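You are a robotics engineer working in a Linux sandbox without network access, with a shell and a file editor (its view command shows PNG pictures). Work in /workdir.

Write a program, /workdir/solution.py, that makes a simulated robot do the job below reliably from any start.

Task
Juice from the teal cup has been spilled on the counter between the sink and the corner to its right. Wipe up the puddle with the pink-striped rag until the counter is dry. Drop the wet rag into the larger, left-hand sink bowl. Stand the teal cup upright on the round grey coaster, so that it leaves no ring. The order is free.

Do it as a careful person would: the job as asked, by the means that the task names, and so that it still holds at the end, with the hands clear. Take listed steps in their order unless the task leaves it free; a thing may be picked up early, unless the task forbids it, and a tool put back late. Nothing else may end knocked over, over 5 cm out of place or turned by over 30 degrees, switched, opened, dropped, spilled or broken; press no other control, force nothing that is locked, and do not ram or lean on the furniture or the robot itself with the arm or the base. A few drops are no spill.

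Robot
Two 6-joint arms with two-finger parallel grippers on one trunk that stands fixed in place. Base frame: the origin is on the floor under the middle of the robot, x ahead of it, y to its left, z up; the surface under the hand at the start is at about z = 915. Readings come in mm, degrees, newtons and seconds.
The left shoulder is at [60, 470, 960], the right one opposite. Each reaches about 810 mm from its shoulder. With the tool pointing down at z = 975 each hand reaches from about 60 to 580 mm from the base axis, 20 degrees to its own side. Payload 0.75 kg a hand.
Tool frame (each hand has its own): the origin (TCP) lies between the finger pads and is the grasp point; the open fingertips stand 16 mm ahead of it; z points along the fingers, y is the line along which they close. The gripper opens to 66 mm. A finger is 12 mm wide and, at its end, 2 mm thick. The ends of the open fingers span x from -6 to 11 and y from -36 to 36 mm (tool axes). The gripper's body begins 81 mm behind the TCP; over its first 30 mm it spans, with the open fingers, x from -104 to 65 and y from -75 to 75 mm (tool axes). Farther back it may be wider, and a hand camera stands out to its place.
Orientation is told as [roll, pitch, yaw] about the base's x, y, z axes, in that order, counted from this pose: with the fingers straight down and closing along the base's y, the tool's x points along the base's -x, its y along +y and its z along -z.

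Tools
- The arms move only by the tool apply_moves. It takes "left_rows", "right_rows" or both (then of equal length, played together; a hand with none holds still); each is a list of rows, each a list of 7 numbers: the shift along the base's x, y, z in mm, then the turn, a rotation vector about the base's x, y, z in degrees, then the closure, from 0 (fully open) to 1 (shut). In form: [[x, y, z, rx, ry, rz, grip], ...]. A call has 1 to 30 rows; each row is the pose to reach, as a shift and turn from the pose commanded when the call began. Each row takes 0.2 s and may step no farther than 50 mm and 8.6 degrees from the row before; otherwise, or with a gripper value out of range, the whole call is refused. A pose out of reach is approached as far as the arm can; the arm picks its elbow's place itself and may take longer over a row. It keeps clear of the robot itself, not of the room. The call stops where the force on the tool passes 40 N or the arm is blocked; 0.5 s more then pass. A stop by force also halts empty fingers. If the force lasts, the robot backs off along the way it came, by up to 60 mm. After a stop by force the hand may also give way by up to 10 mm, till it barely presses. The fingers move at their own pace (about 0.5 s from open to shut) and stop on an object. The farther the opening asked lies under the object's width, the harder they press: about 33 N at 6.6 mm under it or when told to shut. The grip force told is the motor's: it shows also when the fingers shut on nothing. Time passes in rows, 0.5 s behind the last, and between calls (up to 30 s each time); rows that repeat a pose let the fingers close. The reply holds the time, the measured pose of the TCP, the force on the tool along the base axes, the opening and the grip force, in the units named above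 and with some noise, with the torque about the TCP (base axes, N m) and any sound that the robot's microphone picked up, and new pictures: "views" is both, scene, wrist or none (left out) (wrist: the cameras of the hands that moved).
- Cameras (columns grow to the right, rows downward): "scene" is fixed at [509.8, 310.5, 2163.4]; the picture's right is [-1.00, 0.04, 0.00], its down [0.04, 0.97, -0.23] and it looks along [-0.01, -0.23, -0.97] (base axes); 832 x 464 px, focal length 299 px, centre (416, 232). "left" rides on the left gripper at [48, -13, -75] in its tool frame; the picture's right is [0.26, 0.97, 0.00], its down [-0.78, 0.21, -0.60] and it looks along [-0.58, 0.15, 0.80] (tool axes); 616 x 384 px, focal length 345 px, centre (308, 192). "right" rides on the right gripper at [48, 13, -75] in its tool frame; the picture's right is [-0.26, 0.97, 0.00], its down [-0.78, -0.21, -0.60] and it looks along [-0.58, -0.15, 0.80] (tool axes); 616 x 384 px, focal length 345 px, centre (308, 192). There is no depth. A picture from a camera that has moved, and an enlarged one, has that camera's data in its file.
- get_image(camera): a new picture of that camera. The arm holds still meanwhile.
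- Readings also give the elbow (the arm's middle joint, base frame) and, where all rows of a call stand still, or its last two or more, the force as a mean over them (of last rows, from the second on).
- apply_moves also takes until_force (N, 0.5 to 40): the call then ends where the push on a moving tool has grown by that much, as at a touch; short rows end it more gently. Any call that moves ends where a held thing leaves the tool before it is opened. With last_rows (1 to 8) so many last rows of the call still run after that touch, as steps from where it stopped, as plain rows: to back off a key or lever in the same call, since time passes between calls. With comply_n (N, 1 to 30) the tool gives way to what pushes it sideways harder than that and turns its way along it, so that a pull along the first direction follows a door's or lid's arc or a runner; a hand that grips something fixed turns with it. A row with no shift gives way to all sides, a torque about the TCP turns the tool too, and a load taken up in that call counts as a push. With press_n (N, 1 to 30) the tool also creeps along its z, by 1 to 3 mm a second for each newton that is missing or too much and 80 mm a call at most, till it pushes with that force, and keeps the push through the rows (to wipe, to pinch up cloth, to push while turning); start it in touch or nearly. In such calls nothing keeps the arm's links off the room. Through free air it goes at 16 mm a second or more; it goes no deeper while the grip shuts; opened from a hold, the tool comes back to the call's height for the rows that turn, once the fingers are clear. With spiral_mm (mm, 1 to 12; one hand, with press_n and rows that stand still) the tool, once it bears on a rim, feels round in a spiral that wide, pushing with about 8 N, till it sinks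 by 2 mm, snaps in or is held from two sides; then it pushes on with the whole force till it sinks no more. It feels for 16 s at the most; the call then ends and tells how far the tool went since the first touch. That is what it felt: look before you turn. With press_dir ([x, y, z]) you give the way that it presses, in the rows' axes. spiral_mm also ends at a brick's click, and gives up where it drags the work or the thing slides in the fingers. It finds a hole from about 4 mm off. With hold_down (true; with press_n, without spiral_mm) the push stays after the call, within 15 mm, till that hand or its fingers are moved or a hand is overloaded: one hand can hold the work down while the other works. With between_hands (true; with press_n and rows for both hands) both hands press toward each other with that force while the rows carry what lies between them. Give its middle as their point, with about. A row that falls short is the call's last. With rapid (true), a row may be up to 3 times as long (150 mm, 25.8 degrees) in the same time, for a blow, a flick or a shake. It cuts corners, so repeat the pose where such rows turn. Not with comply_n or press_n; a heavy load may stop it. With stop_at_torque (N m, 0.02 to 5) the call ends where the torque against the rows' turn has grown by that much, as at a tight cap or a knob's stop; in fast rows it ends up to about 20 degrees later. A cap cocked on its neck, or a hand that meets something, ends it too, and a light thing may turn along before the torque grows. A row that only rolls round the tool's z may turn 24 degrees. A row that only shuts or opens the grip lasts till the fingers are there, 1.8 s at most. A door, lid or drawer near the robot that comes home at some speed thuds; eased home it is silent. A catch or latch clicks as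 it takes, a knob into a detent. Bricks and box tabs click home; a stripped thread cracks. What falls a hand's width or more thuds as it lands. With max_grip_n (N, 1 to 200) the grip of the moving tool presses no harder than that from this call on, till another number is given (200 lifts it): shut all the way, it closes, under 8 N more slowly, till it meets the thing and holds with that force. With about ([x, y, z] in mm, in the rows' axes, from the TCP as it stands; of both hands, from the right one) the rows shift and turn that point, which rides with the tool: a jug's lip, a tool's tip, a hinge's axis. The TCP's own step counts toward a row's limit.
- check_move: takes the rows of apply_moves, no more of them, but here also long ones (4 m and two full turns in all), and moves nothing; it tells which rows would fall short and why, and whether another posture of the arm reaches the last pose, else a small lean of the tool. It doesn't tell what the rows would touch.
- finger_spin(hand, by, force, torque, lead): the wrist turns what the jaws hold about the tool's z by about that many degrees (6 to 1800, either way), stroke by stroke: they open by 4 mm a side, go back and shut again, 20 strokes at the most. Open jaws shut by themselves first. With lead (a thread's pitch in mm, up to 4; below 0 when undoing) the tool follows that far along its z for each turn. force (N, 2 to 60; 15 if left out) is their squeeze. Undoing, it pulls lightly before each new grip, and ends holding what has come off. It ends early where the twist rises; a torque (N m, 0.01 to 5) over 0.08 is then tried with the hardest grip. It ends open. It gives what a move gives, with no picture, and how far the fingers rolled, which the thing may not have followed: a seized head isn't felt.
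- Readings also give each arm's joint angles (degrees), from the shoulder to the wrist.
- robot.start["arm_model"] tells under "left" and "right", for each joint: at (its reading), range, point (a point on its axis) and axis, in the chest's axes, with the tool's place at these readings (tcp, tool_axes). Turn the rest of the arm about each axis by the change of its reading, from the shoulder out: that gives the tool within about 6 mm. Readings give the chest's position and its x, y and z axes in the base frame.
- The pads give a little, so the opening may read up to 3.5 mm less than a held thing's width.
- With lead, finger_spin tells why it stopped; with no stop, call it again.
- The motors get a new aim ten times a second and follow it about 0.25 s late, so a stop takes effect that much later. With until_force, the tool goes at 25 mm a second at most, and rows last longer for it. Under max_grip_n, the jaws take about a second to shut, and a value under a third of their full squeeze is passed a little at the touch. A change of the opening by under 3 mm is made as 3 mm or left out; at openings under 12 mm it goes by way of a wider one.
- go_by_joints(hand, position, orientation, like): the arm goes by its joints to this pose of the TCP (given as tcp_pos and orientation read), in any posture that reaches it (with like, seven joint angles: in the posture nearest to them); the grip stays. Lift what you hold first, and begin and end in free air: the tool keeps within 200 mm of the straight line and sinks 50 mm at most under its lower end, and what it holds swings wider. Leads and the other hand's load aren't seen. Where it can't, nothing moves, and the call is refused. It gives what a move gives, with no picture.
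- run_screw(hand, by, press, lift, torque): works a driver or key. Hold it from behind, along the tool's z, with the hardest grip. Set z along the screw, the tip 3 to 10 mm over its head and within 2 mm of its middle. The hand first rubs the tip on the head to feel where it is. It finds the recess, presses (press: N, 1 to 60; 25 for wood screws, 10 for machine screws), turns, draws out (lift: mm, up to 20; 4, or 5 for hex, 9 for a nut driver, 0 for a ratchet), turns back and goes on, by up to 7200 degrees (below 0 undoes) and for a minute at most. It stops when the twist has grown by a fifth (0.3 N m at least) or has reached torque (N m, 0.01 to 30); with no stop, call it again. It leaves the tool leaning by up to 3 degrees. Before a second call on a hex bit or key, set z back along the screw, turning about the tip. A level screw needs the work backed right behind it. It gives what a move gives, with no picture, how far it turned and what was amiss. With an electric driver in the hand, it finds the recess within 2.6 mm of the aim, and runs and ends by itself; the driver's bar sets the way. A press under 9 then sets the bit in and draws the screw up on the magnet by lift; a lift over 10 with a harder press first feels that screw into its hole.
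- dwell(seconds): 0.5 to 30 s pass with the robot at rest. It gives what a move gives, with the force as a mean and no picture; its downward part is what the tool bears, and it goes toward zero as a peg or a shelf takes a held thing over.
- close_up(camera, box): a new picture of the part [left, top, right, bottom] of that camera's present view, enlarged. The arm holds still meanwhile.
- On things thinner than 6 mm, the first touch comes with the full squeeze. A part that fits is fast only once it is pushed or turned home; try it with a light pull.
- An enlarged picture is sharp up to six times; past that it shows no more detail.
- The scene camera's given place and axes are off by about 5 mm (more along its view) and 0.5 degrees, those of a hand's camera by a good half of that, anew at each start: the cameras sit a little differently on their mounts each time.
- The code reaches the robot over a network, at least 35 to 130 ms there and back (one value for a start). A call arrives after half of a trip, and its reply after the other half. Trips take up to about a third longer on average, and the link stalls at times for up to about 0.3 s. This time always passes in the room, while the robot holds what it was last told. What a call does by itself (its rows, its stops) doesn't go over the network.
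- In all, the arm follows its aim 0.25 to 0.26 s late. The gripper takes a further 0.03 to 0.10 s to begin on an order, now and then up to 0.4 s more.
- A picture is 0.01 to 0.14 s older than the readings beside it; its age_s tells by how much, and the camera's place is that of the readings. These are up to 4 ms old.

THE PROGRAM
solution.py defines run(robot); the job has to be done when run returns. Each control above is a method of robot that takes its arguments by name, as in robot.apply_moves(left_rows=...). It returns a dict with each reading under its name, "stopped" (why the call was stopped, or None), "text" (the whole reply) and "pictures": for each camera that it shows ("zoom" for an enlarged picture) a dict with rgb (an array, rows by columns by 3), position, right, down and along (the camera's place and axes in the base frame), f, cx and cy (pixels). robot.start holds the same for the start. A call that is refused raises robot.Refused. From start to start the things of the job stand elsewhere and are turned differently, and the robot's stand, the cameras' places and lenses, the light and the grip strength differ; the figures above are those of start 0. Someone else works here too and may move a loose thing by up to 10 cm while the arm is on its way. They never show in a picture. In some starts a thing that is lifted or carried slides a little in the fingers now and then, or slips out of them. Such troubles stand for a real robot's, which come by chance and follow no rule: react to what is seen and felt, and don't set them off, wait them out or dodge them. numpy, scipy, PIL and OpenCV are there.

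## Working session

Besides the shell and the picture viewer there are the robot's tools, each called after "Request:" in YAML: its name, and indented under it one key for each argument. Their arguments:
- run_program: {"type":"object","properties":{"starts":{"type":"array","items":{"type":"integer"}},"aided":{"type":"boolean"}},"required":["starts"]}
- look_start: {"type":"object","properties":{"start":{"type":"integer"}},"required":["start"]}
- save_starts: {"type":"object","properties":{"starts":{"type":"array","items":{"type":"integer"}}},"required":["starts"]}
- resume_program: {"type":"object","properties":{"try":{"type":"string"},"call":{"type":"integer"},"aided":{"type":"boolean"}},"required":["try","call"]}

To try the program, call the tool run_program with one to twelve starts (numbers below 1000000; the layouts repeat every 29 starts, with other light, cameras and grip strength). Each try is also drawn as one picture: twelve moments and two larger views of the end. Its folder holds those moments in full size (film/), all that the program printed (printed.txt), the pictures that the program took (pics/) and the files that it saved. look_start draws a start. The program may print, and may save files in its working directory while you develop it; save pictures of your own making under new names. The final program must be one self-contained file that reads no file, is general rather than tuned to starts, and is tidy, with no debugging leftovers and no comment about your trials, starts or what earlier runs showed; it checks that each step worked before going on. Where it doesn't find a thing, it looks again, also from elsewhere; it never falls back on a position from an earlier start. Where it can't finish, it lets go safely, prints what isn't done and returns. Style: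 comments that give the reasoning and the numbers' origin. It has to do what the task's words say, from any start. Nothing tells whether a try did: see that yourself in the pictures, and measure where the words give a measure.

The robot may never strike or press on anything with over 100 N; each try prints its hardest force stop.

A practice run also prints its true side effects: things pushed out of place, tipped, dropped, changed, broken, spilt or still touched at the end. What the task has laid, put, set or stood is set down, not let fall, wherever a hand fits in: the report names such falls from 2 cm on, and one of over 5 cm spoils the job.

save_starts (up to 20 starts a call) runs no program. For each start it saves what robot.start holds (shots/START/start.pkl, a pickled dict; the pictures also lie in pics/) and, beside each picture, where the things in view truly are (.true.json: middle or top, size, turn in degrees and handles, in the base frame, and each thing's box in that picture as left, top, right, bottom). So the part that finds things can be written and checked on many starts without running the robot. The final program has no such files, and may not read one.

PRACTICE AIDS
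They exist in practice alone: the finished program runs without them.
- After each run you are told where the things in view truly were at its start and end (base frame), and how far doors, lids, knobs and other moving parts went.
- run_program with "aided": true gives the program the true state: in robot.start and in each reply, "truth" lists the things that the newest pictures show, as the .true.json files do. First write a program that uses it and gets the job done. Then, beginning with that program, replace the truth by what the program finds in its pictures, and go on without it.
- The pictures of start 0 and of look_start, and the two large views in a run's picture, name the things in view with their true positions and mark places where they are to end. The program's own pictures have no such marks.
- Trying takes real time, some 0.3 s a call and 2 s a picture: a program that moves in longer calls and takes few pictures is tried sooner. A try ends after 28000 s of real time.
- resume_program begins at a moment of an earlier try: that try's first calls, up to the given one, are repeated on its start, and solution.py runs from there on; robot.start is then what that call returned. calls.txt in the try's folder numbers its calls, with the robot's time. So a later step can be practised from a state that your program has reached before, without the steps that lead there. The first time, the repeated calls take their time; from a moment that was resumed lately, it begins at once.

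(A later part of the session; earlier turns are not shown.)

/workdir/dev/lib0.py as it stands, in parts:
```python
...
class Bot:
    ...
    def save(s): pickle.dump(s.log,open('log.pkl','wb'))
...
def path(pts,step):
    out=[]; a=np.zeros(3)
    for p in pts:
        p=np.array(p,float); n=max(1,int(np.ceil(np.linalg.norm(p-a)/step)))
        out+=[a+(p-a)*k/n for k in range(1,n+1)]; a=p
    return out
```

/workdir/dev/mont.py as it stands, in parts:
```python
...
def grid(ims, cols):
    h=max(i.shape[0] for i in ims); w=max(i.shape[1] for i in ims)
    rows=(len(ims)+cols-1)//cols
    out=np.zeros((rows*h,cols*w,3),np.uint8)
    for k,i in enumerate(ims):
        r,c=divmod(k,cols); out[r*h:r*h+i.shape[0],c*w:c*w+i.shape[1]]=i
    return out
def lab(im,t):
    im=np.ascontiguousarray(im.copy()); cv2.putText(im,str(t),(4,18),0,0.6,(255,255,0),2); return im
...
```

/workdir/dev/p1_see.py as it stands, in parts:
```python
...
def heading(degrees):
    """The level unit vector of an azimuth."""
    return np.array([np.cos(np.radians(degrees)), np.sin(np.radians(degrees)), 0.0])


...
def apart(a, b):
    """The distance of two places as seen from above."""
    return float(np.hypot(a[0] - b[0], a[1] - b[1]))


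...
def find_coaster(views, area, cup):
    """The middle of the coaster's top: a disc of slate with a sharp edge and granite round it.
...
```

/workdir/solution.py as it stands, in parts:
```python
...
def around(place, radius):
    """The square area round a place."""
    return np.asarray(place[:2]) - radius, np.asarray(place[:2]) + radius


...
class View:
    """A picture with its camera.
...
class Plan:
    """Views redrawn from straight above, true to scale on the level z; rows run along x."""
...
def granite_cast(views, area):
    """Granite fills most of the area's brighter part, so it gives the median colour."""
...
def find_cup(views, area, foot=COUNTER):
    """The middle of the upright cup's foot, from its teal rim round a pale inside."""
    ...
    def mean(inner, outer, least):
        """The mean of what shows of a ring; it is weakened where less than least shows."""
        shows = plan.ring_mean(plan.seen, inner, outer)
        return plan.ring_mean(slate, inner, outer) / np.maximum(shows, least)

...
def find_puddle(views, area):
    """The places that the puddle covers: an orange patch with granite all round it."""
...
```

Request:
run_program:
  starts: [500,501,502,503,504,505,506,507,508,509,510,511]
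  aided: false

```text
start 500: the program ran to its end; ended at 226 s after 151 calls; force stops 0; side effects: none; picture: runs/023_start500/film.png
truly, at the start (base frame, mm): pink rag middle [389.0, -41.0, 922.0], its own corners [[426.0, 74.0, 920.0], [513.0, -20.0, 918.0], [391.0, -176.0, 919.0], [257.0, -31.0, 919.0]], 86% lying open; sink middle [543.0, 634.0, 775.0], turned -90.0 degrees; teal coffee cup middle [490.0, -511.0, 958.0], turned -70.0 degrees; slate coaster middle [371.0, -447.0, 918.0], turned 178.0 degrees; dessert spoon middle [598.0, 66.0, 1008.0], turned 92.0 degrees; dessert spoon middle [613.0, 66.0, 1008.0], turned 93.0 degrees; frosted food box middle [660.0, -228.0, 1005.0], turned -90.0 degrees; dessert spoon middle [627.0, 66.0, 1008.0], turned 93.0 degrees; long red box lid middle [660.0, -184.0, 1005.0], turned -90.0 degrees; blender lid middle [710.0, -405.0, 1159.0], turned -98.0 degrees; dessert spoon middle [641.0, 66.0, 1008.0], turned 94.0 degrees; red box lid middle [655.0, -160.0, 991.0], turned -90.0 degrees; blender jug middle [706.0, -432.0, 1030.0], turned -98.0 degrees; red beaker middle [636.0, -51.0, 968.0], turned -92.0 degrees; blender beater middle [710.0, -405.0, 951.0], turned to 0.0 degrees (shut 0.0, open 360.0); small steel bowl middle [672.0, -58.0, 1039.0], turned -67.0 degrees
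truly, at the end (base frame, mm): pink rag middle [523.0, 598.0, 690.0], its own corners [[484.0, 521.0, 689.0], [470.0, 651.0, 687.0], [464.0, 672.0, 683.0], [449.0, 567.0, 682.0]], 40% lying open; sink middle [543.0, 634.0, 775.0], turned -90.0 degrees; teal coffee cup middle [365.0, -470.0, 964.0], turned -93.0 degrees; slate coaster middle [369.0, -452.0, 918.0], turned 176.0 degrees; dishwasher power button middle [252.0, -380.0, 853.0], slid to -0.0 (shut 0.0, open 3.0)
truly, parts that move: blender beater turns from 0 (shut) to 360 (open) degrees: 0 at the start, 0 to 0 on the way, 0 at the end; swivel spout turns from -49 (shut) to 21 (open) degrees: 0 at the start, 0 to 0 on the way, 0 at the end; dishwasher power button slides from 0 (shut) to 3 (open) mm: -0 at the start, -0 to -0 on the way, -0 at the end

start 501: the program ran to its end; ended at 168 s after 110 calls; force stops 0; side effects: none; picture: runs/023_start501/film.png
truly, at the start (base frame, mm): pink rag middle [439.0, -41.0, 922.0], its own corners [[476.0, 74.0, 920.0], [563.0, -20.0, 918.0], [441.0, -176.0, 919.0], [307.0, -31.0, 919.0]], 86% lying open; sink middle [593.0, 634.0, 775.0], turned -90.0 degrees; teal coffee cup middle [529.0, -548.0, 958.0], turned -111.0 degrees; slate coaster middle [388.0, -390.0, 918.0], turned 69.0 degrees; dessert spoon middle [648.0, 66.0, 1008.0], turned 92.0 degrees; dessert spoon middle [663.0, 66.0, 1008.0], turned 93.0 degrees; dessert spoon middle [677.0, 66.0, 1008.0], turned 93.0 degrees; dessert spoon middle [691.0, 66.0, 1008.0], turned 94.0 degrees; long red box lid middle [710.0, -184.0, 1005.0], turned -90.0 degrees; red box lid middle [705.0, -160.0, 991.0], turned -90.0 degrees; frosted food box middle [710.0, -228.0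, 1005.0], turned -90.0 degrees; red beaker middle [686.0, -51.0, 968.0], turned -92.0 degrees
truly, at the end (base frame, mm): pink rag middle [515.0, 606.0, 698.0], its own corners [[412.0, 613.0, 690.0], [461.0, 629.0, 684.0], [527.0, 623.0, 682.0], [491.0, 610.0, 681.0]], 36% lying open; sink middle [593.0, 634.0, 775.0], turned -90.0 degrees; teal coffee cup middle [385.0, -403.0, 964.0], turned -107.0 degrees; slate coaster middle [388.0, -390.0, 918.0], turned 69.0 degrees; dishwasher power button middle [302.0, -380.0, 853.0], slid to -0.0 (shut 0.0, open 3.0); dishwasher start button middle [302.0, -420.0, 853.0], slid to -0.0 (shut 0.0, open 3.0)
truly, parts that move: blender beater turns from 0 (shut) to 360 (open) degrees: 0 at the start, 0 to 0 on the way, 0 at the end; swivel spout turns from -49 (shut) to 21 (open) degrees: 0 at the start, 0 to 0 on the way, 0 at the end; dishwasher power button slides from 0 (shut) to 3 (open) mm: -0 at the start, -0 to -0 on the way, -0 at the end; dishwasher start button slides from 0 (shut) to 3 (open) mm: -0 at the start, -0 to -0 on the way, -0 at the end

start 502: the program ran to its end; ended at 126 s after 80 calls; force stops 0; side effects: none; picture: runs/023_start502/film.png
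truly, at the start (base frame, mm): pink rag middle [389.0, -41.0, 922.0], its own corners [[426.0, 74.0, 920.0], [513.0, -20.0, 918.0], [391.0, -176.0, 919.0], [257.0, -31.0, 919.0]], 86% lying open; sink middle [543.0, 634.0, 775.0], turned -90.0 degrees; teal coffee cup middle [475.0, -581.0, 958.0], turned -82.0 degrees; slate coaster middle [383.0, -403.0, 918.0], turned -57.0 degrees; dessert spoon middle [598.0, 66.0, 1008.0], turned 92.0 degrees; dessert spoon middle [613.0, 66.0, 1008.0], turned 93.0 degrees; dessert spoon middle [627.0, 66.0, 1008.0], turned 93.0 degrees; dessert spoon middle [641.0, 66.0, 1008.0], turned 94.0 degrees; clean sign magnet middle [253.0, -55.0, 725.0], turned -90.0 degrees; red beaker middle [636.0, -51.0, 968.0], turned -92.0 degrees; long red box lid middle [660.0, -184.0, 1005.0], turned -90.0 degrees; frosted food box middle [660.0, -228.0, 1005.0], turned -90.0 degrees; red box lid middle [655.0, -160.0, 991.0], turned -90.0 degrees; small steel bowl middle [672.0, -58.0, 1039.0], turned -67.0 degrees
truly, at the end (base frame, mm): pink rag middle [511.0, 608.0, 695.0], its own corners [[489.0, 538.0, 684.0], [448.0, 665.0, 683.0], [464.0, 652.0, 682.0], [452.0, 568.0, 683.0]], 30% lying open; sink middle [543.0, 634.0, 775.0], turned -90.0 degrees; teal coffee cup middle [384.0, -419.0, 964.0], turned -79.0 degrees; slate coaster middle [383.0, -403.0, 918.0], turned -56.0 degrees; dishwasher power button middle [252.0, -380.0, 853.0], slid to -0.0 (shut 0.0, open 3.0)
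truly, parts that move: blender beater turns from 0 (shut) to 360 (open) degrees: 0 at the start, 0 to 0 on the way, 0 at the end; swivel spout turns from -49 (shut) to 21 (open) degrees: 0 at the start, 0 to 0 on the way, 0 at the end; dishwasher power button slides from 0 (shut) to 3 (open) mm: -0 at the start, -0 to -0 on the way, -0 at the end

start 503: the program ran to its end; ended at 172 s after 112 calls; force stops 0; side effects: none; picture: runs/023_start503/film.png
truly, at the start (base frame, mm): pink rag middle [389.0, -141.0, 922.0], its own corners [[426.0, -26.0, 920.0], [513.0, -119.0, 918.0], [392.0, -276.0, 919.0], [257.0, -130.0, 919.0]], 86% lying open; sink middle [543.0, 534.0, 775.0], turned -90.0 degrees; teal coffee cup middle [480.0, -531.0, 958.0], turned 56.0 degrees; slate coaster middle [317.0, -616.0, 918.0], turned -123.0 degrees; blue sponge middle [500.0, 313.0, 889.0]; frosted food box middle [660.0, -328.0, 1005.0], turned -90.0 degrees; long red box lid middle [660.0, -284.0, 1005.0], turned -90.0 degrees; fork middle [588.0, 748.0, 1026.0], turned -90.0 degrees; red box lid middle [655.0, -260.0, 991.0], turned -90.0 degrees; fork middle [603.0, 749.0, 1025.0], turned -90.0 degrees; swivel spout middle [746.0, 412.0, 1137.0], turned to 0.0 degrees (shut -49.0, open 21.0); fork middle [573.0, 777.0, 1024.0], turned 90.0 degrees; red beaker middle [636.0, -151.0, 968.0], turned -92.0 degrees; blender lid middle [710.0, -505.0, 1159.0], turned -98.0 degrees; red serving spoon middle [617.0, 785.0, 1064.0], turned 103.0 degrees; small steel bowl middle [672.0, -158.0, 1039.0], turned -67.0 degrees
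truly, at the end (base frame, mm): pink rag middle [517.0, 535.0, 697.0], its own corners [[432.0, 565.0, 682.0], [490.0, 595.0, 688.0], [471.0, 515.0, 682.0], [468.0, 511.0, 686.0]], 34% lying open; sink middle [543.0, 534.0, 775.0], turned -90.0 degrees; teal coffee cup middle [326.0, -606.0, 964.0], turned 51.0 degrees; slate coaster middle [317.0, -616.0, 918.0], turned -123.0 degrees
truly, parts that move: swivel spout turns from -49 (shut) to 21 (open) degrees: 0 at the start, 0 to 0 on the way, 0 at the end; blender beater turns from 0 (shut) to 360 (open) degrees: 0 at the start, 0 to 0 on the way, 0 at the end

start 504: the program ran to its end; ended at 128 s after 76 calls; force stops 0; side effects: none; picture: runs/023_start504/film.png
truly, at the start (base frame, mm): pink rag middle [389.0, -41.0, 922.0], its own corners [[426.0, 74.0, 920.0], [513.0, -19.0, 918.0], [392.0, -176.0, 919.0], [257.0, -30.0, 919.0]], 86% lying open; sink middle [543.0, 634.0, 775.0], turned -90.0 degrees; teal coffee cup middle [434.0, -513.0, 958.0], turned -30.0 degrees; slate coaster middle [365.0, -374.0, 918.0], turned 70.0 degrees; dessert spoon middle [598.0, 66.0, 1008.0], turned 92.0 degrees; dessert spoon middle [612.0, 66.0, 1008.0], turned 93.0 degrees; dessert spoon middle [627.0, 66.0, 1008.0], turned 93.0 degrees; dessert spoon middle [641.0, 66.0, 1008.0], turned 94.0 degrees; long red box lid middle [660.0, -184.0, 1005.0], turned -90.0 degrees; red box lid middle [655.0, -160.0, 991.0], turned -90.0 degrees; frosted food box middle [660.0, -228.0, 1005.0], turned -90.0 degrees; red beaker middle [636.0, -51.0, 968.0], turned -92.0 degrees; small steel bowl middle [672.0, -58.0, 1039.0], turned -67.0 degrees; white dish rack middle [700.0, -100.0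, 978.0], turned -90.0 degrees
truly, at the end (base frame, mm): pink rag middle [500.0, 646.0, 698.0], its own corners [[437.0, 720.0, 711.0], [445.0, 630.0, 685.0], [457.0, 609.0, 681.0], [436.0, 603.0, 682.0]], 32% lying open; sink middle [543.0, 634.0, 775.0], turned -90.0 degrees; teal coffee cup middle [377.0, -386.0, 964.0], turned -35.0 degrees; slate coaster middle [365.0, -374.0, 918.0], turned 70.0 degrees; dishwasher power button middle [253.0, -380.0, 853.0], slid to -0.0 (shut 0.0, open 3.0)
truly, parts that move: blender beater turns from 0 (shut) to 360 (open) degrees: 0 at the start, 0 to 0 on the way, 0 at the end; swivel spout turns from -49 (shut) to 21 (open) degrees: 0 at the start, 0 to 0 on the way, 0 at the end; dishwasher power button slides from 0 (shut) to 3 (open) mm: -0 at the start, -0 to -0 on the way, -0 at the end

start 505: the program ran to its end; ended at 207 s after 136 calls; force stops 0; side effects: none; picture: runs/023_start505/film.png
truly, at the start (base frame, mm): pink rag middle [439.0, -41.0, 922.0], its own corners [[476.0, 74.0, 920.0], [563.0, -20.0, 918.0], [441.0, -176.0, 919.0], [307.0, -31.0, 919.0]], 86% lying open; sink middle [593.0, 634.0, 775.0], turned -90.0 degrees; teal coffee cup middle [552.0, -546.0, 958.0], turned 39.0 degrees; slate coaster middle [404.0, -489.0, 918.0], turned -18.0 degrees; dessert spoon middle [648.0, 66.0, 1008.0], turned 92.0 degrees; dessert spoon middle [663.0, 66.0, 1008.0], turned 93.0 degrees; frosted food box middle [710.0, -228.0, 1005.0], turned -90.0 degrees; dessert spoon middle [677.0, 66.0, 1008.0], turned 93.0 degrees; long red box lid middle [710.0, -184.0, 1005.0], turned -90.0 degrees; dessert spoon middle [691.0, 66.0, 1008.0], turned 94.0 degrees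; red box lid middle [705.0, -160.0, 991.0], turned -90.0 degrees; red beaker middle [686.0, -51.0, 968.0], turned -92.0 degrees; blender lid middle [760.0, -405.0, 1159.0], turned -98.0 degrees; small steel bowl middle [722.0, -58.0, 1039.0], turned -67.0 degrees; blender jug middle [756.0, -432.0, 1030.0], turned -98.0 degrees; tea towel middle [260.0, -254.0, 667.0], its own corners [[247.0, -66.0, 495.0], [253.0, -423.0, 489.0], [277.0, -439.0, 543.0], [273.0, -81.0, 536.0]], 6% lying open
truly, at the end (base frame, mm): pink rag middle [556.0, 610.0, 692.0], its own corners [[486.0, 689.0, 688.0], [499.0, 558.0, 701.0], [518.0, 557.0, 686.0], [526.0, 536.0, 682.0]], 38% lying open; sink middle [593.0, 634.0, 775.0], turned -90.0 degrees; teal coffee cup middle [413.0, -485.0, 964.0], turned 0.0 degrees; slate coaster middle [402.0, -490.0, 918.0], turned -21.0 degrees; dishwasher power button middle [302.0, -380.0, 853.0], slid to -0.0 (shut 0.0, open 3.0); dishwasher start button middle [302.0, -420.0, 853.0], slid to -0.0 (shut 0.0, open 3.0)
truly, parts that move: blender beater turns from 0 (shut) to 360 (open) degrees: 0 at the start, 0 to 0 on the way, 0 at the end; swivel spout turns from -49 (shut) to 21 (open) degrees: 0 at the start, 0 to 0 on the way, 0 at the end; dishwasher power button slides from 0 (shut) to 3 (open) mm: -0 at the start, -0 to -0 on the way, -0 at the end; dishwasher start button slides from 0 (shut) to 3 (open) mm: -0 at the start, -0 to -0 on the way, -0 at the end

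start 506: the program ran to its end; ended at 130 s after 86 calls; force stops 0; side effects: none; picture: runs/023_start506/film.png
truly, at the start (base frame, mm): pink rag middle [389.0, -41.0, 922.0], its own corners [[426.0, 74.0, 920.0], [513.0, -19.0, 918.0], [392.0, -176.0, 919.0], [257.0, -30.0, 919.0]], 86% lying open; sink middle [543.0, 634.0, 775.0], turned -90.0 degrees; teal coffee cup middle [503.0, -601.0, 958.0], turned -103.0 degrees; slate coaster middle [357.0, -396.0, 918.0], turned -123.0 degrees; dessert spoon middle [598.0, 66.0, 1008.0], turned 92.0 degrees; dessert spoon middle [612.0, 66.0, 1008.0], turned 93.0 degrees; dessert spoon middle [627.0, 66.0, 1008.0], turned 93.0 degrees; dessert spoon middle [641.0, 66.0, 1008.0], turned 94.0 degrees; long red box lid middle [660.0, -184.0, 1005.0], turned -90.0 degrees; red box lid middle [655.0, -160.0, 991.0], turned -90.0 degrees; red beaker middle [636.0, -51.0, 968.0], turned -92.0 degrees; frosted food box middle [660.0, -228.0, 1005.0], turned -90.0 degrees; small steel bowl middle [672.0, -58.0, 1039.0], turned -67.0 degrees; white dish rack middle [700.0, -100.0, 978.0], turned -90.0 degrees; tea towel middle [210.0, -254.0, 667.0], its own corners [[197.0, -66.0, 495.0], [203.0, -423.0, 489.0], [227.0, -439.0, 543.0], [223.0, -81.0, 536.0]], 6% lying open
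truly, at the end (base frame, mm): pink rag middle [507.0, 606.0, 694.0], its own corners [[420.0, 638.0, 684.0], [445.0, 589.0, 689.0], [469.0, 584.0, 685.0], [467.0, 543.0, 682.0]], 37% lying open; sink middle [543.0, 634.0, 775.0], turned -90.0 degrees; teal coffee cup middle [353.0, -411.0, 964.0], turned -112.0 degrees; slate coaster middle [357.0, -396.0, 918.0], turned -123.0 degrees; dishwasher power button middle [253.0, -380.0, 853.0], slid to -0.0 (shut 0.0, open 3.0); dishwasher start button middle [253.0, -420.0, 853.0], slid to -0.0 (shut 0.0, open 3.0)
truly, parts that move: blender beater turns from 0 (shut) to 360 (open) degrees: 0 at the start, 0 to 0 on the way, 0 at the end; swivel spout turns from -49 (shut) to 21 (open) degrees: 0 at the start, 0 to 0 on the way, 0 at the end; dishwasher power button slides from 0 (shut) to 3 (open) mm: -0 at the start, -0 to -0 on the way, -0 at the end; dishwasher start button slides from 0 (shut) to 3 (open) mm: -0 at the start, -0 to -0 on the way, -0 at the end

start 507: the program ran to its end; ended at 132 s after 81 calls; force stops 0; side effects: none; picture: runs/023_start507/film.png
truly, at the start (base frame, mm): pink rag middle [439.0, -41.0, 922.0], its own corners [[476.0, 74.0, 920.0], [563.0, -19.0, 918.0], [442.0, -176.0, 919.0], [307.0, -30.0, 919.0]], 86% lying open; sink middle [593.0, 634.0, 775.0], turned -90.0 degrees; teal coffee cup middle [564.0, -456.0, 958.0], turned 99.0 degrees; slate coaster middle [331.0, -442.0, 918.0], turned 107.0 degrees; dessert spoon middle [648.0, 66.0, 1008.0], turned 92.0 degrees; dessert spoon middle [662.0, 66.0, 1008.0], turned 93.0 degrees; frosted food box middle [710.0, -228.0, 1005.0], turned -90.0 degrees; long red box lid middle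 [710.0, -184.0, 1005.0], turned -90.0 degrees; dessert spoon middle [677.0, 66.0, 1008.0], turned 93.0 degrees; red box lid middle [705.0, -160.0, 991.0], turned -90.0 degrees; dessert spoon middle [691.0, 66.0, 1008.0], turned 94.0 degrees; red beaker middle [686.0, -51.0, 968.0], turned -92.0 degrees; small steel bowl middle [722.0, -58.0, 1039.0], turned -67.0 degrees; tea towel middle [260.0, -254.0, 667.0], its own corners [[247.0, -66.0, 495.0], [253.0, -423.0, 489.0], [277.0, -439.0, 543.0], [273.0, -81.0, 536.0]], 6% lying open
truly, at the end (base frame, mm): pink rag middle [569.0, 617.0, 694.0], its own corners [[518.0, 571.0, 709.0], [513.0, 672.0, 695.0], [492.0, 612.0, 695.0], [509.0, 603.0, 690.0]], 33% lying open; sink middle [593.0, 634.0, 775.0], turned -90.0 degrees; teal coffee cup middle [327.0, -423.0, 964.0], turned 100.0 degrees; slate coaster middle [331.0, -442.0, 918.0], turned 107.0 degrees; dishwasher power button middle [303.0, -380.0, 853.0], slid to -0.0 (shut 0.0, open 3.0); dishwasher start button middle [303.0, -420.0, 853.0], slid to -0.0 (shut 0.0, open 3.0)
truly, parts that move: blender beater turns from 0 (shut) to 360 (open) degrees: 0 at the start, 0 to 0 on the way, 0 at the end; swivel spout turns from -49 (shut) to 21 (open) degrees: 0 at the start, 0 to 0 on the way, 0 at the end; dishwasher power button slides from 0 (shut) to 3 (open) mm: -0 at the start, -0 to -0 on the way, -0 at the end; dishwasher start button slides from 0 (shut) to 3 (open) mm: -0 at the start, -0 to -0 on the way, -0 at the end

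start 508: the program ran to its end; ended at 155 s after 103 calls; force stops 0; side effects: none; picture: runs/023_start508/film.png
truly, at the start (base frame, mm): pink rag middle [389.0, -41.0, 922.0], its own corners [[426.0, 74.0, 920.0], [513.0, -20.0, 918.0], [391.0, -176.0, 919.0], [257.0, -31.0, 919.0]], 86% lying open; sink middle [543.0, 634.0, 775.0], turned -90.0 degrees; teal coffee cup middle [495.0, -538.0, 958.0], turned 173.0 degrees; slate coaster middle [366.0, -539.0, 918.0], turned 6.0 degrees; dessert spoon middle [598.0, 66.0, 1008.0], turned 92.0 degrees; frosted food box middle [660.0, -228.0, 1005.0], turned -90.0 degrees; dessert spoon middle [613.0, 66.0, 1008.0], turned 93.0 degrees; long red box lid middle [660.0, -184.0, 1005.0], turned -90.0 degrees; dessert spoon middle [627.0, 66.0, 1008.0], turned 93.0 degrees; red box lid middle [655.0, -160.0, 991.0], turned -90.0 degrees; blender lid middle [710.0, -405.0, 1159.0], turned -98.0 degrees; dessert spoon middle [641.0, 66.0, 1008.0], turned 94.0 degrees; blender jug middle [706.0, -432.0, 1030.0], turned -98.0 degrees; blender beater middle [710.0, -405.0, 951.0], turned to 0.0 degrees (shut 0.0, open 360.0); red beaker middle [636.0, -51.0, 968.0], turned -92.0 degrees; clean sign magnet middle [253.0, -55.0, 725.0], turned -90.0 degrees
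truly, at the end (base frame, mm): pink rag middle [492.0, 602.0, 690.0], its own corners [[430.0, 513.0, 689.0], [425.0, 678.0, 683.0], [447.0, 631.0, 682.0], [445.0, 603.0, 682.0]], 46% lying open; sink middle [543.0, 634.0, 775.0], turned -90.0 degrees; teal coffee cup middle [350.0, -533.0, 964.0], turned 149.0 degrees; slate coaster middle [366.0, -539.0, 918.0], turned 6.0 degrees; dishwasher power button middle [252.0, -380.0, 853.0], slid to -0.0 (shut 0.0, open 3.0); dishwasher start button middle [252.0, -420.0, 853.0], slid to -0.0 (shut 0.0, open 3.0)
truly, parts that move: blender beater turns from 0 (shut) to 360 (open) degrees: 0 at the start, 0 to 0 on the way, 0 at the end; swivel spout turns from -49 (shut) to 21 (open) degrees: 0 at the start, 0 to 0 on the way, 0 at the end; dishwasher power button slides from 0 (shut) to 3 (open) mm: -0 at the start, -0 to -0 on the way, -0 at the end; dishwasher start button slides from 0 (shut) to 3 (open) mm: -0 at the start, -0 to -0 on the way, -0 at the end
Once more: the cup has slipped in the fingers.

start 509: the program ran to its end; ended at 128 s after 81 calls; force stops 0; side effects: none; picture: runs/023_start509/film.png
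truly, at the start (base frame, mm): pink rag middle [389.0, -41.0, 922.0], its own corners [[426.0, 74.0, 920.0], [513.0, -20.0, 918.0], [391.0, -176.0, 919.0], [257.0, -31.0, 919.0]], 86% lying open; sink middle [543.0, 634.0, 775.0], turned -90.0 degrees; teal coffee cup middle [520.0, -550.0, 958.0], turned 71.0 degrees; slate coaster middle [317.0, -492.0, 918.0], turned 99.0 degrees; dessert spoon middle [598.0, 66.0, 1008.0], turned 92.0 degrees; dessert spoon middle [613.0, 66.0, 1008.0], turned 93.0 degrees; dessert spoon middle [627.0, 66.0, 1008.0], turned 93.0 degrees; dessert spoon middle [641.0, 66.0, 1008.0], turned 94.0 degrees; red beaker middle [636.0, -51.0, 968.0], turned -92.0 degrees; small steel bowl middle [672.0, -58.0, 1039.0], turned -67.0 degrees; frosted food box middle [660.0, -228.0, 1005.0], turned -90.0 degrees; long red box lid middle [660.0, -184.0, 1005.0], turned -90.0 degrees; red box lid middle [655.0, -160.0, 991.0], turned -90.0 degrees; white dish rack middle [700.0, -100.0, 978.0], turned -90.0 degrees
truly, at the end (base frame, mm): pink rag middle [506.0, 601.0, 693.0], its own corners [[439.0, 572.0, 682.0], [442.0, 545.0, 683.0], [481.0, 683.0, 682.0], [446.0, 638.0, 682.0]], 38% lying open; sink middle [543.0, 634.0, 775.0], turned -90.0 degrees; teal coffee cup middle [322.0, -476.0, 964.0], turned 66.0 degrees; slate coaster middle [317.0, -492.0, 918.0], turned 99.0 degrees; dishwasher power button middle [252.0, -380.0, 853.0], slid to -0.0 (shut 0.0, open 3.0)
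truly, parts that move: blender beater turns from 0 (shut) to 360 (open) degrees: 0 at the start, 0 to 0 on the way, 0 at the end; swivel spout turns from -49 (shut) to 21 (open) degrees: 0 at the start, 0 to 0 on the way, 0 at the end; dishwasher power button slides from 0 (shut) to 3 (open) mm: -0 at the start, -0 to -0 on the way, -0 at the end

start 510: the program ran to its end; ended at 130 s after 81 calls; force stops 0; side effects: none; picture: runs/023_start510/film.png
truly, at the start (base frame, mm): pink rag middle [389.0, -41.0, 922.0], its own corners [[426.0, 74.0, 920.0], [513.0, -20.0, 918.0], [391.0, -176.0, 919.0], [257.0, -31.0, 919.0]], 86% lying open; sink middle [543.0, 634.0, 775.0], turned -90.0 degrees; teal coffee cup middle [480.0, -512.0, 958.0], turned -94.0 degrees; slate coaster middle [335.0, -442.0, 918.0], turned 156.0 degrees; frosted food box middle [660.0, -228.0, 1005.0], turned -90.0 degrees; dessert spoon middle [598.0, 66.0, 1008.0], turned 92.0 degrees; long red box lid middle [660.0, -184.0, 1005.0], turned -90.0 degrees; dessert spoon middle [613.0, 66.0, 1008.0], turned 93.0 degrees; red box lid middle [655.0, -160.0, 991.0], turned -90.0 degrees; dessert spoon middle [627.0, 66.0, 1008.0], turned 93.0 degrees; blender lid middle [710.0, -405.0, 1159.0], turned -98.0 degrees; dessert spoon middle [641.0, 66.0, 1008.0], turned 94.0 degrees; blender jug middle [706.0, -432.0, 1030.0], turned -98.0 degrees; blender beater middle [710.0, -405.0, 951.0], turned to 0.0 degrees (shut 0.0, open 360.0); red beaker middle [636.0, -51.0, 968.0], turned -92.0 degrees; small steel bowl middle [672.0, -58.0, 1039.0], turned -67.0 degrees
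truly, at the end (base frame, mm): pink rag middle [495.0, 613.0, 694.0], its own corners [[418.0, 649.0, 684.0], [419.0, 614.0, 684.0], [469.0, 588.0, 682.0], [456.0, 575.0, 682.0]], 35% lying open; sink middle [543.0, 634.0, 775.0], turned -90.0 degrees; teal coffee cup middle [333.0, -454.0, 964.0], turned -101.0 degrees; slate coaster middle [335.0, -442.0, 918.0], turned 156.0 degrees; dishwasher power button middle [252.0, -380.0, 853.0], slid to -0.0 (shut 0.0, open 3.0)
truly, parts that move: blender beater turns from 0 (shut) to 360 (open) degrees: 0 at the start, 0 to 0 on the way, 0 at the end; swivel spout turns from -49 (shut) to 21 (open) degrees: 0 at the start, 0 to 0 on the way, 0 at the end; dishwasher power button slides from 0 (shut) to 3 (open) mm: -0 at the start, -0 to -0 on the way, -0 at the end
Once more: the cup has slipped in the fingers.

start 511: the program ran to its end; ended at 127 s after 78 calls; force stops 0; side effects: none; picture: runs/023_start511/film.png
truly, at the start (base frame, mm): pink rag middle [439.0, -41.0, 922.0], its own corners [[476.0, 74.0, 920.0], [563.0, -20.0, 918.0], [441.0, -176.0, 919.0], [307.0, -31.0, 919.0]], 86% lying open; sink middle [593.0, 634.0, 775.0], turned -90.0 degrees; teal coffee cup middle [477.0, -514.0, 958.0], turned -37.0 degrees; slate coaster middle [423.0, -388.0, 918.0], turned -96.0 degrees; dessert spoon middle [648.0, 66.0, 1008.0], turned 92.0 degrees; clean sign magnet middle [303.0, -55.0, 725.0], turned -90.0 degrees; dessert spoon middle [663.0, 66.0, 1008.0], turned 93.0 degrees; dessert spoon middle [677.0, 66.0, 1008.0], turned 93.0 degrees; long red box lid middle [710.0, -184.0, 1005.0], turned -90.0 degrees; red box lid middle [705.0, -160.0, 991.0], turned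 -90.0 degrees; red beaker middle [686.0, -51.0, 968.0], turned -92.0 degrees; frosted food box middle [710.0, -228.0, 1005.0], turned -90.0 degrees; small steel bowl middle [722.0, -58.0, 1039.0], turned -67.0 degrees
truly, at the end (base frame, mm): pink rag middle [562.0, 597.0, 694.0], its own corners [[466.0, 591.0, 682.0], [488.0, 557.0, 705.0], [607.0, 682.0, 683.0], [507.0, 620.0, 682.0]], 39% lying open; sink middle [593.0, 634.0, 775.0], turned -90.0 degrees; teal coffee cup middle [438.0, -399.0, 964.0], turned -36.0 degrees; slate coaster middle [423.0, -388.0, 918.0], turned -96.0 degrees; dishwasher power button middle [302.0, -380.0, 853.0], slid to -0.0 (shut 0.0, open 3.0); dishwasher start button middle [302.0, -420.0, 853.0], slid to -0.0 (shut 0.0, open 3.0)
truly, parts that move: blender beater turns from 0 (shut) to 360 (open) degrees: 0 at the start, 0 to 0 on the way, 0 at the end; swivel spout turns from -49 (shut) to 21 (open) degrees: 0 at the start, 0 to 0 on the way, 0 at the end; dishwasher power button slides from 0 (shut) to 3 (open) mm: -0 at the start, -0 to -0 on the way, -0 at the end; dishwasher start button slides from 0 (shut) to 3 (open) mm: -0 at the start, -0 to -0 on the way, -0 at the end
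```

```bash
cd /workdir && ls runs/023_start500 runs/023_start500/film && ls runs/023_start500/pics | head -100 | tr '\n' ' ' && echo && head -8 runs/023_start500/calls.txt | cut -c1-200 && python - <<'EOF'
import numpy as np
R={500:((365,-470),-93,(369,-452)),501:((385,-403),-107,(388,-390)),502:((384,-419),-79,(383,-403)),503:((326,-606),51,(317,-616)),504:((377,-386),-35,(365,-374)),505:((413,-485),0,(402,-490)),506:((353,-411),-112,(357,-396)),507:((327,-423),100,(331,-442)),508:((350,-533),149,(366,-539)),509:((322,-476),66,(317,-492)),510:((333,-454),-101,(335,-442)),511:((438,-399),-36,(423,-388))}
for s,(c,y,k) in R.items():
    h=np.array([np.cos(np.radians(y)),np.sin(np.radians(y))])
    print(s,[round(float(np.linalg.norm(np.array(c)-d*h-k)),1) for d in (17,18)])
EOF
```

```text
runs/023_start500:
calls.txt
film
film.png
pics
printed.txt
solution.py

runs/023_start500/film:
00_0s.png
01_18s.png
02_29s.png
03_50s.png
04_71s.png
05_84s.png
06_106s.png
07_118s.png
08_144s.png
09_175s.png
10_197s.png
11_226s.png
000_left.json 000_left.png 000_right.json 000_right.png 000_scene.json 000_scene.png 004_zoom.json 004_zoom.png 005_zoom.json 005_zoom.png 006_zoom.json 006_zoom.png 007_zoom.json 007_zoom.png 008_zoom.json 008_zoom.png 009_zoom.json 009_zoom.png 012_right.json 012_right.png 014_right.json 014_right.png 020_right.json 020_right.png 022_right.json 022_right.png 024_right.json 024_right.png 029_right.json 029_right.png 031_right.json 031_right.png 043_right.json 043_right.png 050_right.json 050_right.png 058_zoom.json 058_zoom.png 059_zoom.json 059_zoom.png 060_zoom.json 060_zoom.png 063_right.json 063_right.png 065_right.json 065_right.png 067_right.json 067_right.png 071_right.json 071_right.png 073_right.json 073_right.png 076_right.json 076_right.png 078_right.json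 078_right.png 085_right.json 085_right.png 093_zoom.json 093_zoom.png 094_zoom.json 094_zoom.png 095_zoom.json 095_zoom.png 097_right.json 097_right.png 099_right.json 099_right.png 102_right.json 102_right.png 104_right.json 104_right.png 106_right.json 106_right.png 109_right.json 109_right.png 112_right.json 112_right.png 118_right.json 118_right.png 127_zoom.json 127_zoom.png 128_zoom.json 128_zoom.png 129_zoom.json 129_zoom.png 130_zoom.json 130_zoom.png 131_zoom.json 131_zoom.png 132_zoom.json 132_zoom.png 134_right.json 134_right.png 154_zoom.json 154_zoom.png 170_left.json 170_left.png 174_zoom.json 174_zoom.png 
1 5.0 s apply_moves
2 7.6 s apply_moves
3 7.6 s close_up
4 7.7 s close_up
5 7.9 s close_up
6 8.2 s close_up
7 8.2 s close_up
8 8.5 s close_up
500 [3.3, 3.1]
501 [3.8, 4.8]
502 [2.3, 3.0]
503 [3.6, 4.6]
504 [3.0, 3.2]
505 [7.8, 8.6]
506 [2.5, 3.2]
507 [2.5, 1.5]
508 [3.1, 3.3]
509 [2.0, 2.4]
510 [4.8, 5.8]
511 [1.6, 0.6]
```

```bash
cd /workdir && cat runs/023_start500/pics/154_zoom.json && cat > dev/endpic.py <<'EOF'
# endpic.py RUN: for final-build runs: puddle before, site at the last survey, wet check, cup at the end
import sys,re,glob,json,os; sys.path.insert(0,'/workdir'); sys.path.insert(0,'/workdir/dev')
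sys.dont_write_bytecode=True
import numpy as np, cv2
from PIL import Image
import solution as S
from mont import lab, grid
def load(p):
    j=json.load(open(p[:-4]+'.json')); j=j.get('camera',j) if isinstance(j.get('camera'),dict) else j
    j['rgb']=np.array(Image.open(p).convert('RGB')); return j
def rgb_of(p):
    l,r,y=p.light,p.red,p.yellow; g=l-(r-y)/3
    a=np.clip(np.exp(np.dstack([g+r,g,g-y]))-6,0,255)*p.seen[...,None]
    a=a*min(2.5,150/max(np.median(a[p.seen]),1))
    return np.ascontiguousarray(np.clip(a,0,255)[::-1,::-1].astype(np.uint8))
if __name__=='__main__':
    ims=[]
    for d in sorted(glob.glob('/workdir/runs/%s_start*'%sys.argv[1])):
        if len(sys.argv)>2 and d.split('start')[-1] not in sys.argv[2:]: continue
        Z=sorted(glob.glob(d+'/pics/*_zoom.png')); P=[load(z) for z in Z]
        V=[S.View(p,(0,0)) for p in P[:2]]; cast=S.granite_cast(V,S.RIGHT_AREA)
        for v in V: v.cast=cast
        pud=S.find_puddle(V,S.RIGHT_AREA); c=pud.mean(axis=0)
        # the last survey: the last pair with the first pair's focal lengths
        k=max(i for i in range(len(P)-1) if abs(P[i]['f']-P[0]['f'])<1 and abs(P[i]['cx']-P[0]['cx'])<1)
        name=d.split('start')[-1]
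        ims.append(lab(rgb_of(S.Plan([S.View(p,(0,0)) for p in P[:2]],S.around(c,110),915,0.7)),name+' before'))
        ims.append(lab(rgb_of(S.Plan([S.View(p,(0,0)) for p in P[k:k+2]],S.around(c,110),915,0.7)),name+' end'))
        v=S.View(P[k+2],cast); W=[S.View(p,cast) for p in P[k:k+2]]; cup=S.find_cup(W,S.RIGHT_AREA,921)
        v.cast=np.zeros(2,np.float32)
        ims.append(lab(rgb_of(S.Plan([v],S.around(cup,110*0.7),921,0.49)),name+' cup'))
    h=min(i.shape[0] for i in ims); ims=[i[:h,:h] for i in ims]
    Image.fromarray(grid(ims,6)).save('/workdir/dev/a.png')
EOF
python dev/endpic.py 023
```

```text
{"position": [260.6, 136.2, 2213.9], "right": [-0.1787, -0.9839, 0.0], "down": [-0.9752, 0.1771, -0.1326], "along": [0.1305, -0.0237, -0.9912], "f": 3527.0, "cx": -621.9, "cy": 555.6, "age_s": 0.082}
```

View /workdir/dev/a.png

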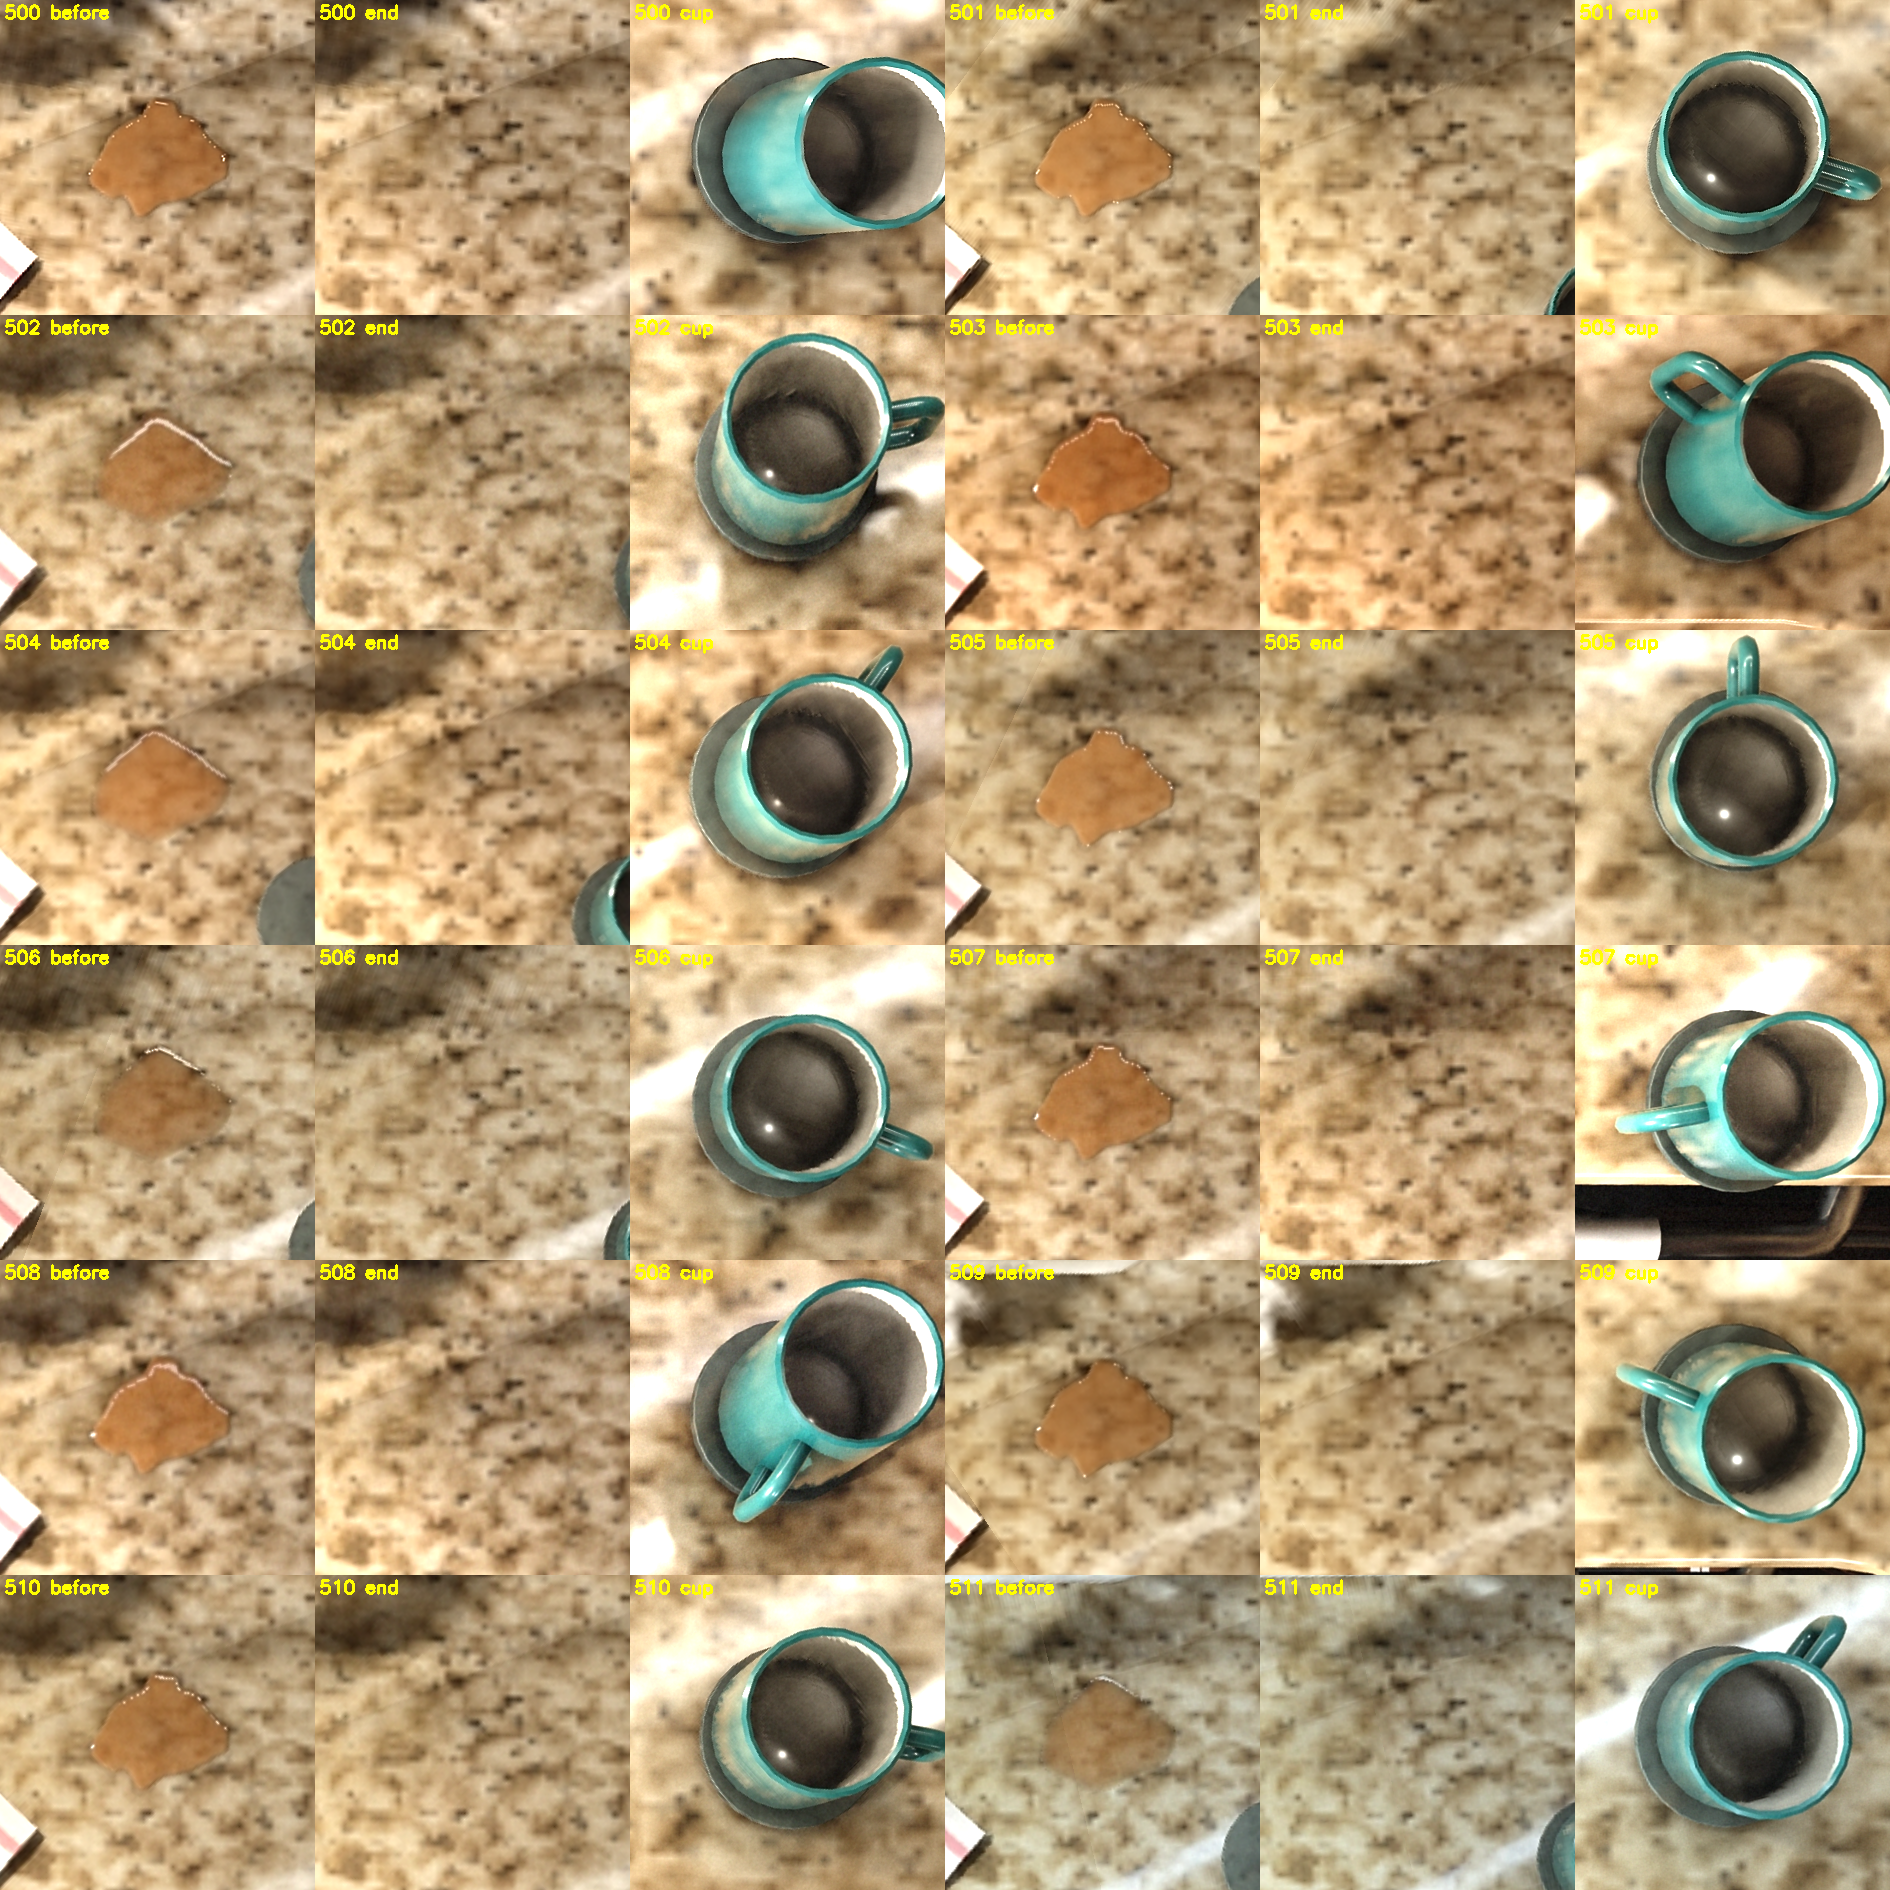

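```bash
cd /workdir && cat > dev/t_cen.py <<'EOF'
import sys; sys.path.insert(0,'/workdir/dev')
from endpic import *
np.set_printoptions(precision=1,suppress=True)
R={500:((365,-470),-93,(369,-452)),501:((385,-403),-107,(388,-390)),502:((384,-419),-79,(383,-403)),503:((326,-606),51,(317,-616)),504:((377,-386),-35,(365,-374)),505:((413,-485),0,(402,-490)),506:((353,-411),-112,(357,-396)),507:((327,-423),100,(331,-442)),508:((350,-533),149,(366,-539)),509:((322,-476),66,(317,-492)),510:((333,-454),-101,(335,-442)),511:((438,-399),-36,(423,-388))}
for s,(c,y,k) in R.items():
    d='/workdir/runs/023_start%d'%s
    Z=sorted(glob.glob(d+'/pics/*_zoom.png')); P=[load(z) for z in Z]
    print(s,'true off',np.array(c)-17.5*S.heading(y)[:2]-k, 'cam',P[0]['position'])
    for i in range(2,len(P)-2):
        if abs(P[i]['f']-P[0]['f'])<1 and abs(P[i]['cx']-P[0]['cx'])<1:
            W=[S.View(p,(0,0)) for p in P[i:i+2]]; cast=S.granite_cast(W,S.RIGHT_AREA)
            for w in W: w.cast=cast
            v=S.View(P[i+2],cast); cup=S.find_cup(W,S.RIGHT_AREA)
            if cup is None: continue
            up=S.find_cup([v],S.around(cup,60),921)
            if up is None: continue
            un=S.find_coaster([v],S.around(up,80),up)
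            if un is None or S.apart(up,un)>45: print('    ',Z[i][-12:-9],'bare coaster',S.find_coaster(W,S.RIGHT_AREA,cup))
            else: print('    ',Z[i][-12:-9],'cup',up[:2],'coaster',un[:2],'off',(up-un)[:2])
EOF
python dev/t_cen.py
```

```text
500 true off [-3.1 -0.5] cam [260.6, 136.2, 2213.9]
     007 bare coaster [ 378.5 -470.5  921. ]
     058 cup [ 370. -474.] coaster [ 378.5 -469. ] off [-8.5 -5. ]
     093 cup [ 370.5 -477.5] coaster [ 377.  -471.5] off [-6.5 -6. ]
     127 cup [ 372. -475.] coaster [ 376.5 -474. ] off [-4.5 -1. ]
     177 cup [ 372. -475.] coaster [ 376.5 -474. ] off [-4.5 -1. ]
501 true off [2.1 3.7] cam [246.0, -314.1, 2164.5]
     007 bare coaster [ 392.5 -389.   921. ]
     044 cup [ 389. -383.] coaster [ 392. -389.] off [-3.  6.]
     079 cup [ 394.5 -386. ] coaster [ 393.  -389.5] off [1.5 3.5]
     131 cup [ 394.5 -386. ] coaster [ 393.  -389.5] off [1.5 3.5]
502 true off [-2.3  1.2] cam [24.3, -272.0, 2148.4]
     008 bare coaster [ 383.  -400.5  921. ]
     042 cup [ 382.  -400.5] coaster [ 383.5 -400.5] off [-1.5  0. ]
     097 cup [ 382.  -400.5] coaster [ 384.  -400.5] off [-2.  0.]
503 true off [-2.  -3.6] cam [64.5, -51.4, 2194.1]
     007 bare coaster [ 319.  -622.5  921. ]
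     046 cup [ 320. -614.] coaster [ 319. -622.] off [1. 8.]
     081 cup [ 319.5 -627. ] coaster [ 319.5 -623. ] off [ 0. -4.]
     134 cup [ 319.5 -627. ] coaster [ 319.5 -623. ] off [ 0. -4.]
504 true off [-2.3 -2. ] cam [170.5, -121.7, 2173.1]
     007 bare coaster [ 367.  -374.5  921. ]
     040 cup [ 367. -379.] coaster [ 367.5 -374.5] off [-0.5 -4.5]
     092 cup [ 367. -379.] coaster [ 367.5 -375. ] off [-0.5 -4. ]
505 true off [-6.5  5. ] cam [339.3, -346.7, 2163.8]
     008 bare coaster [ 403.5 -493.5  921. ]
     041 cup [ 392.  -496.5] coaster [ 403. -494.] off [-11.   -2.5]
     076 cup [ 392.5 -495. ] coaster [ 402.5 -494. ] off [-10.  -1.]
     111 cup [ 398. -490.] coaster [ 401.  -493.5] off [-3.   3.5]
     161 cup [ 398.5 -490. ] coaster [ 401.  -493.5] off [-2.5  3.5]
506 true off [2.6 1.2] cam [329.3, -235.4, 2232.3]
     008 bare coaster [ 363.5 -379.   921. ]
     049 cup [ 364. -382.] coaster [ 363.  -380.5] off [ 1.  -1.5]
     104 cup [ 364. -382.] coaster [ 363.  -380.5] off [ 1.  -1.5]
507 true off [-1.   1.8] cam [276.3, 37.7, 2198.9]
     008 bare coaster [ 329.5 -445.5  921. ]
     043 bare coaster [ 329.  -445.5  921. ]
     098 bare coaster [ 328.5 -445.5  921. ]
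508 true off [-1. -3.] cam [12.1, -79.2, 2162.8]
     008 bare coaster [ 366.  -546.5  921. ]
     039 bare coaster [ 366.5 -546.5  921. ]
     069 cup [ 365. -551.] coaster [ 366.  -546.5] off [-1.  -4.5]
     123 cup [ 365. -551.] coaster [ 366.  -546.5] off [-1.  -4.5]
509 true off [-2.1  0. ] cam [451.7, -136.8, 2229.7]
     008 bare coaster [ 312.  -485.5  921. ]
     043 cup [ 312. -485.] coaster [ 311.5 -485.5] off [0.5 0.5]
     098 cup [ 312. -485.] coaster [ 311.5 -485.5] off [0.5 0.5]
510 true off [1.3 5.2] cam [199.8, -164.5, 2179.8]
     008 bare coaster [ 342. -444.  921.]
     043 cup [ 343.  -442.5] coaster [ 341.5 -444.5] off [1.5 2. ]
     098 cup [ 343.5 -442.5] coaster [ 341.5 -444.5] off [2. 2.]
511 true off [ 0.8 -0.7] cam [450.0, -122.7, 2181.2]
     008 bare coaster [ 427.5 -375.5  921. ]
     040 cup [ 428.5 -379. ] coaster [ 426.5 -376. ] off [ 2. -3.]
     095 cup [ 428.5 -379. ] coaster [ 426.5 -376. ] off [ 2. -3.]
```

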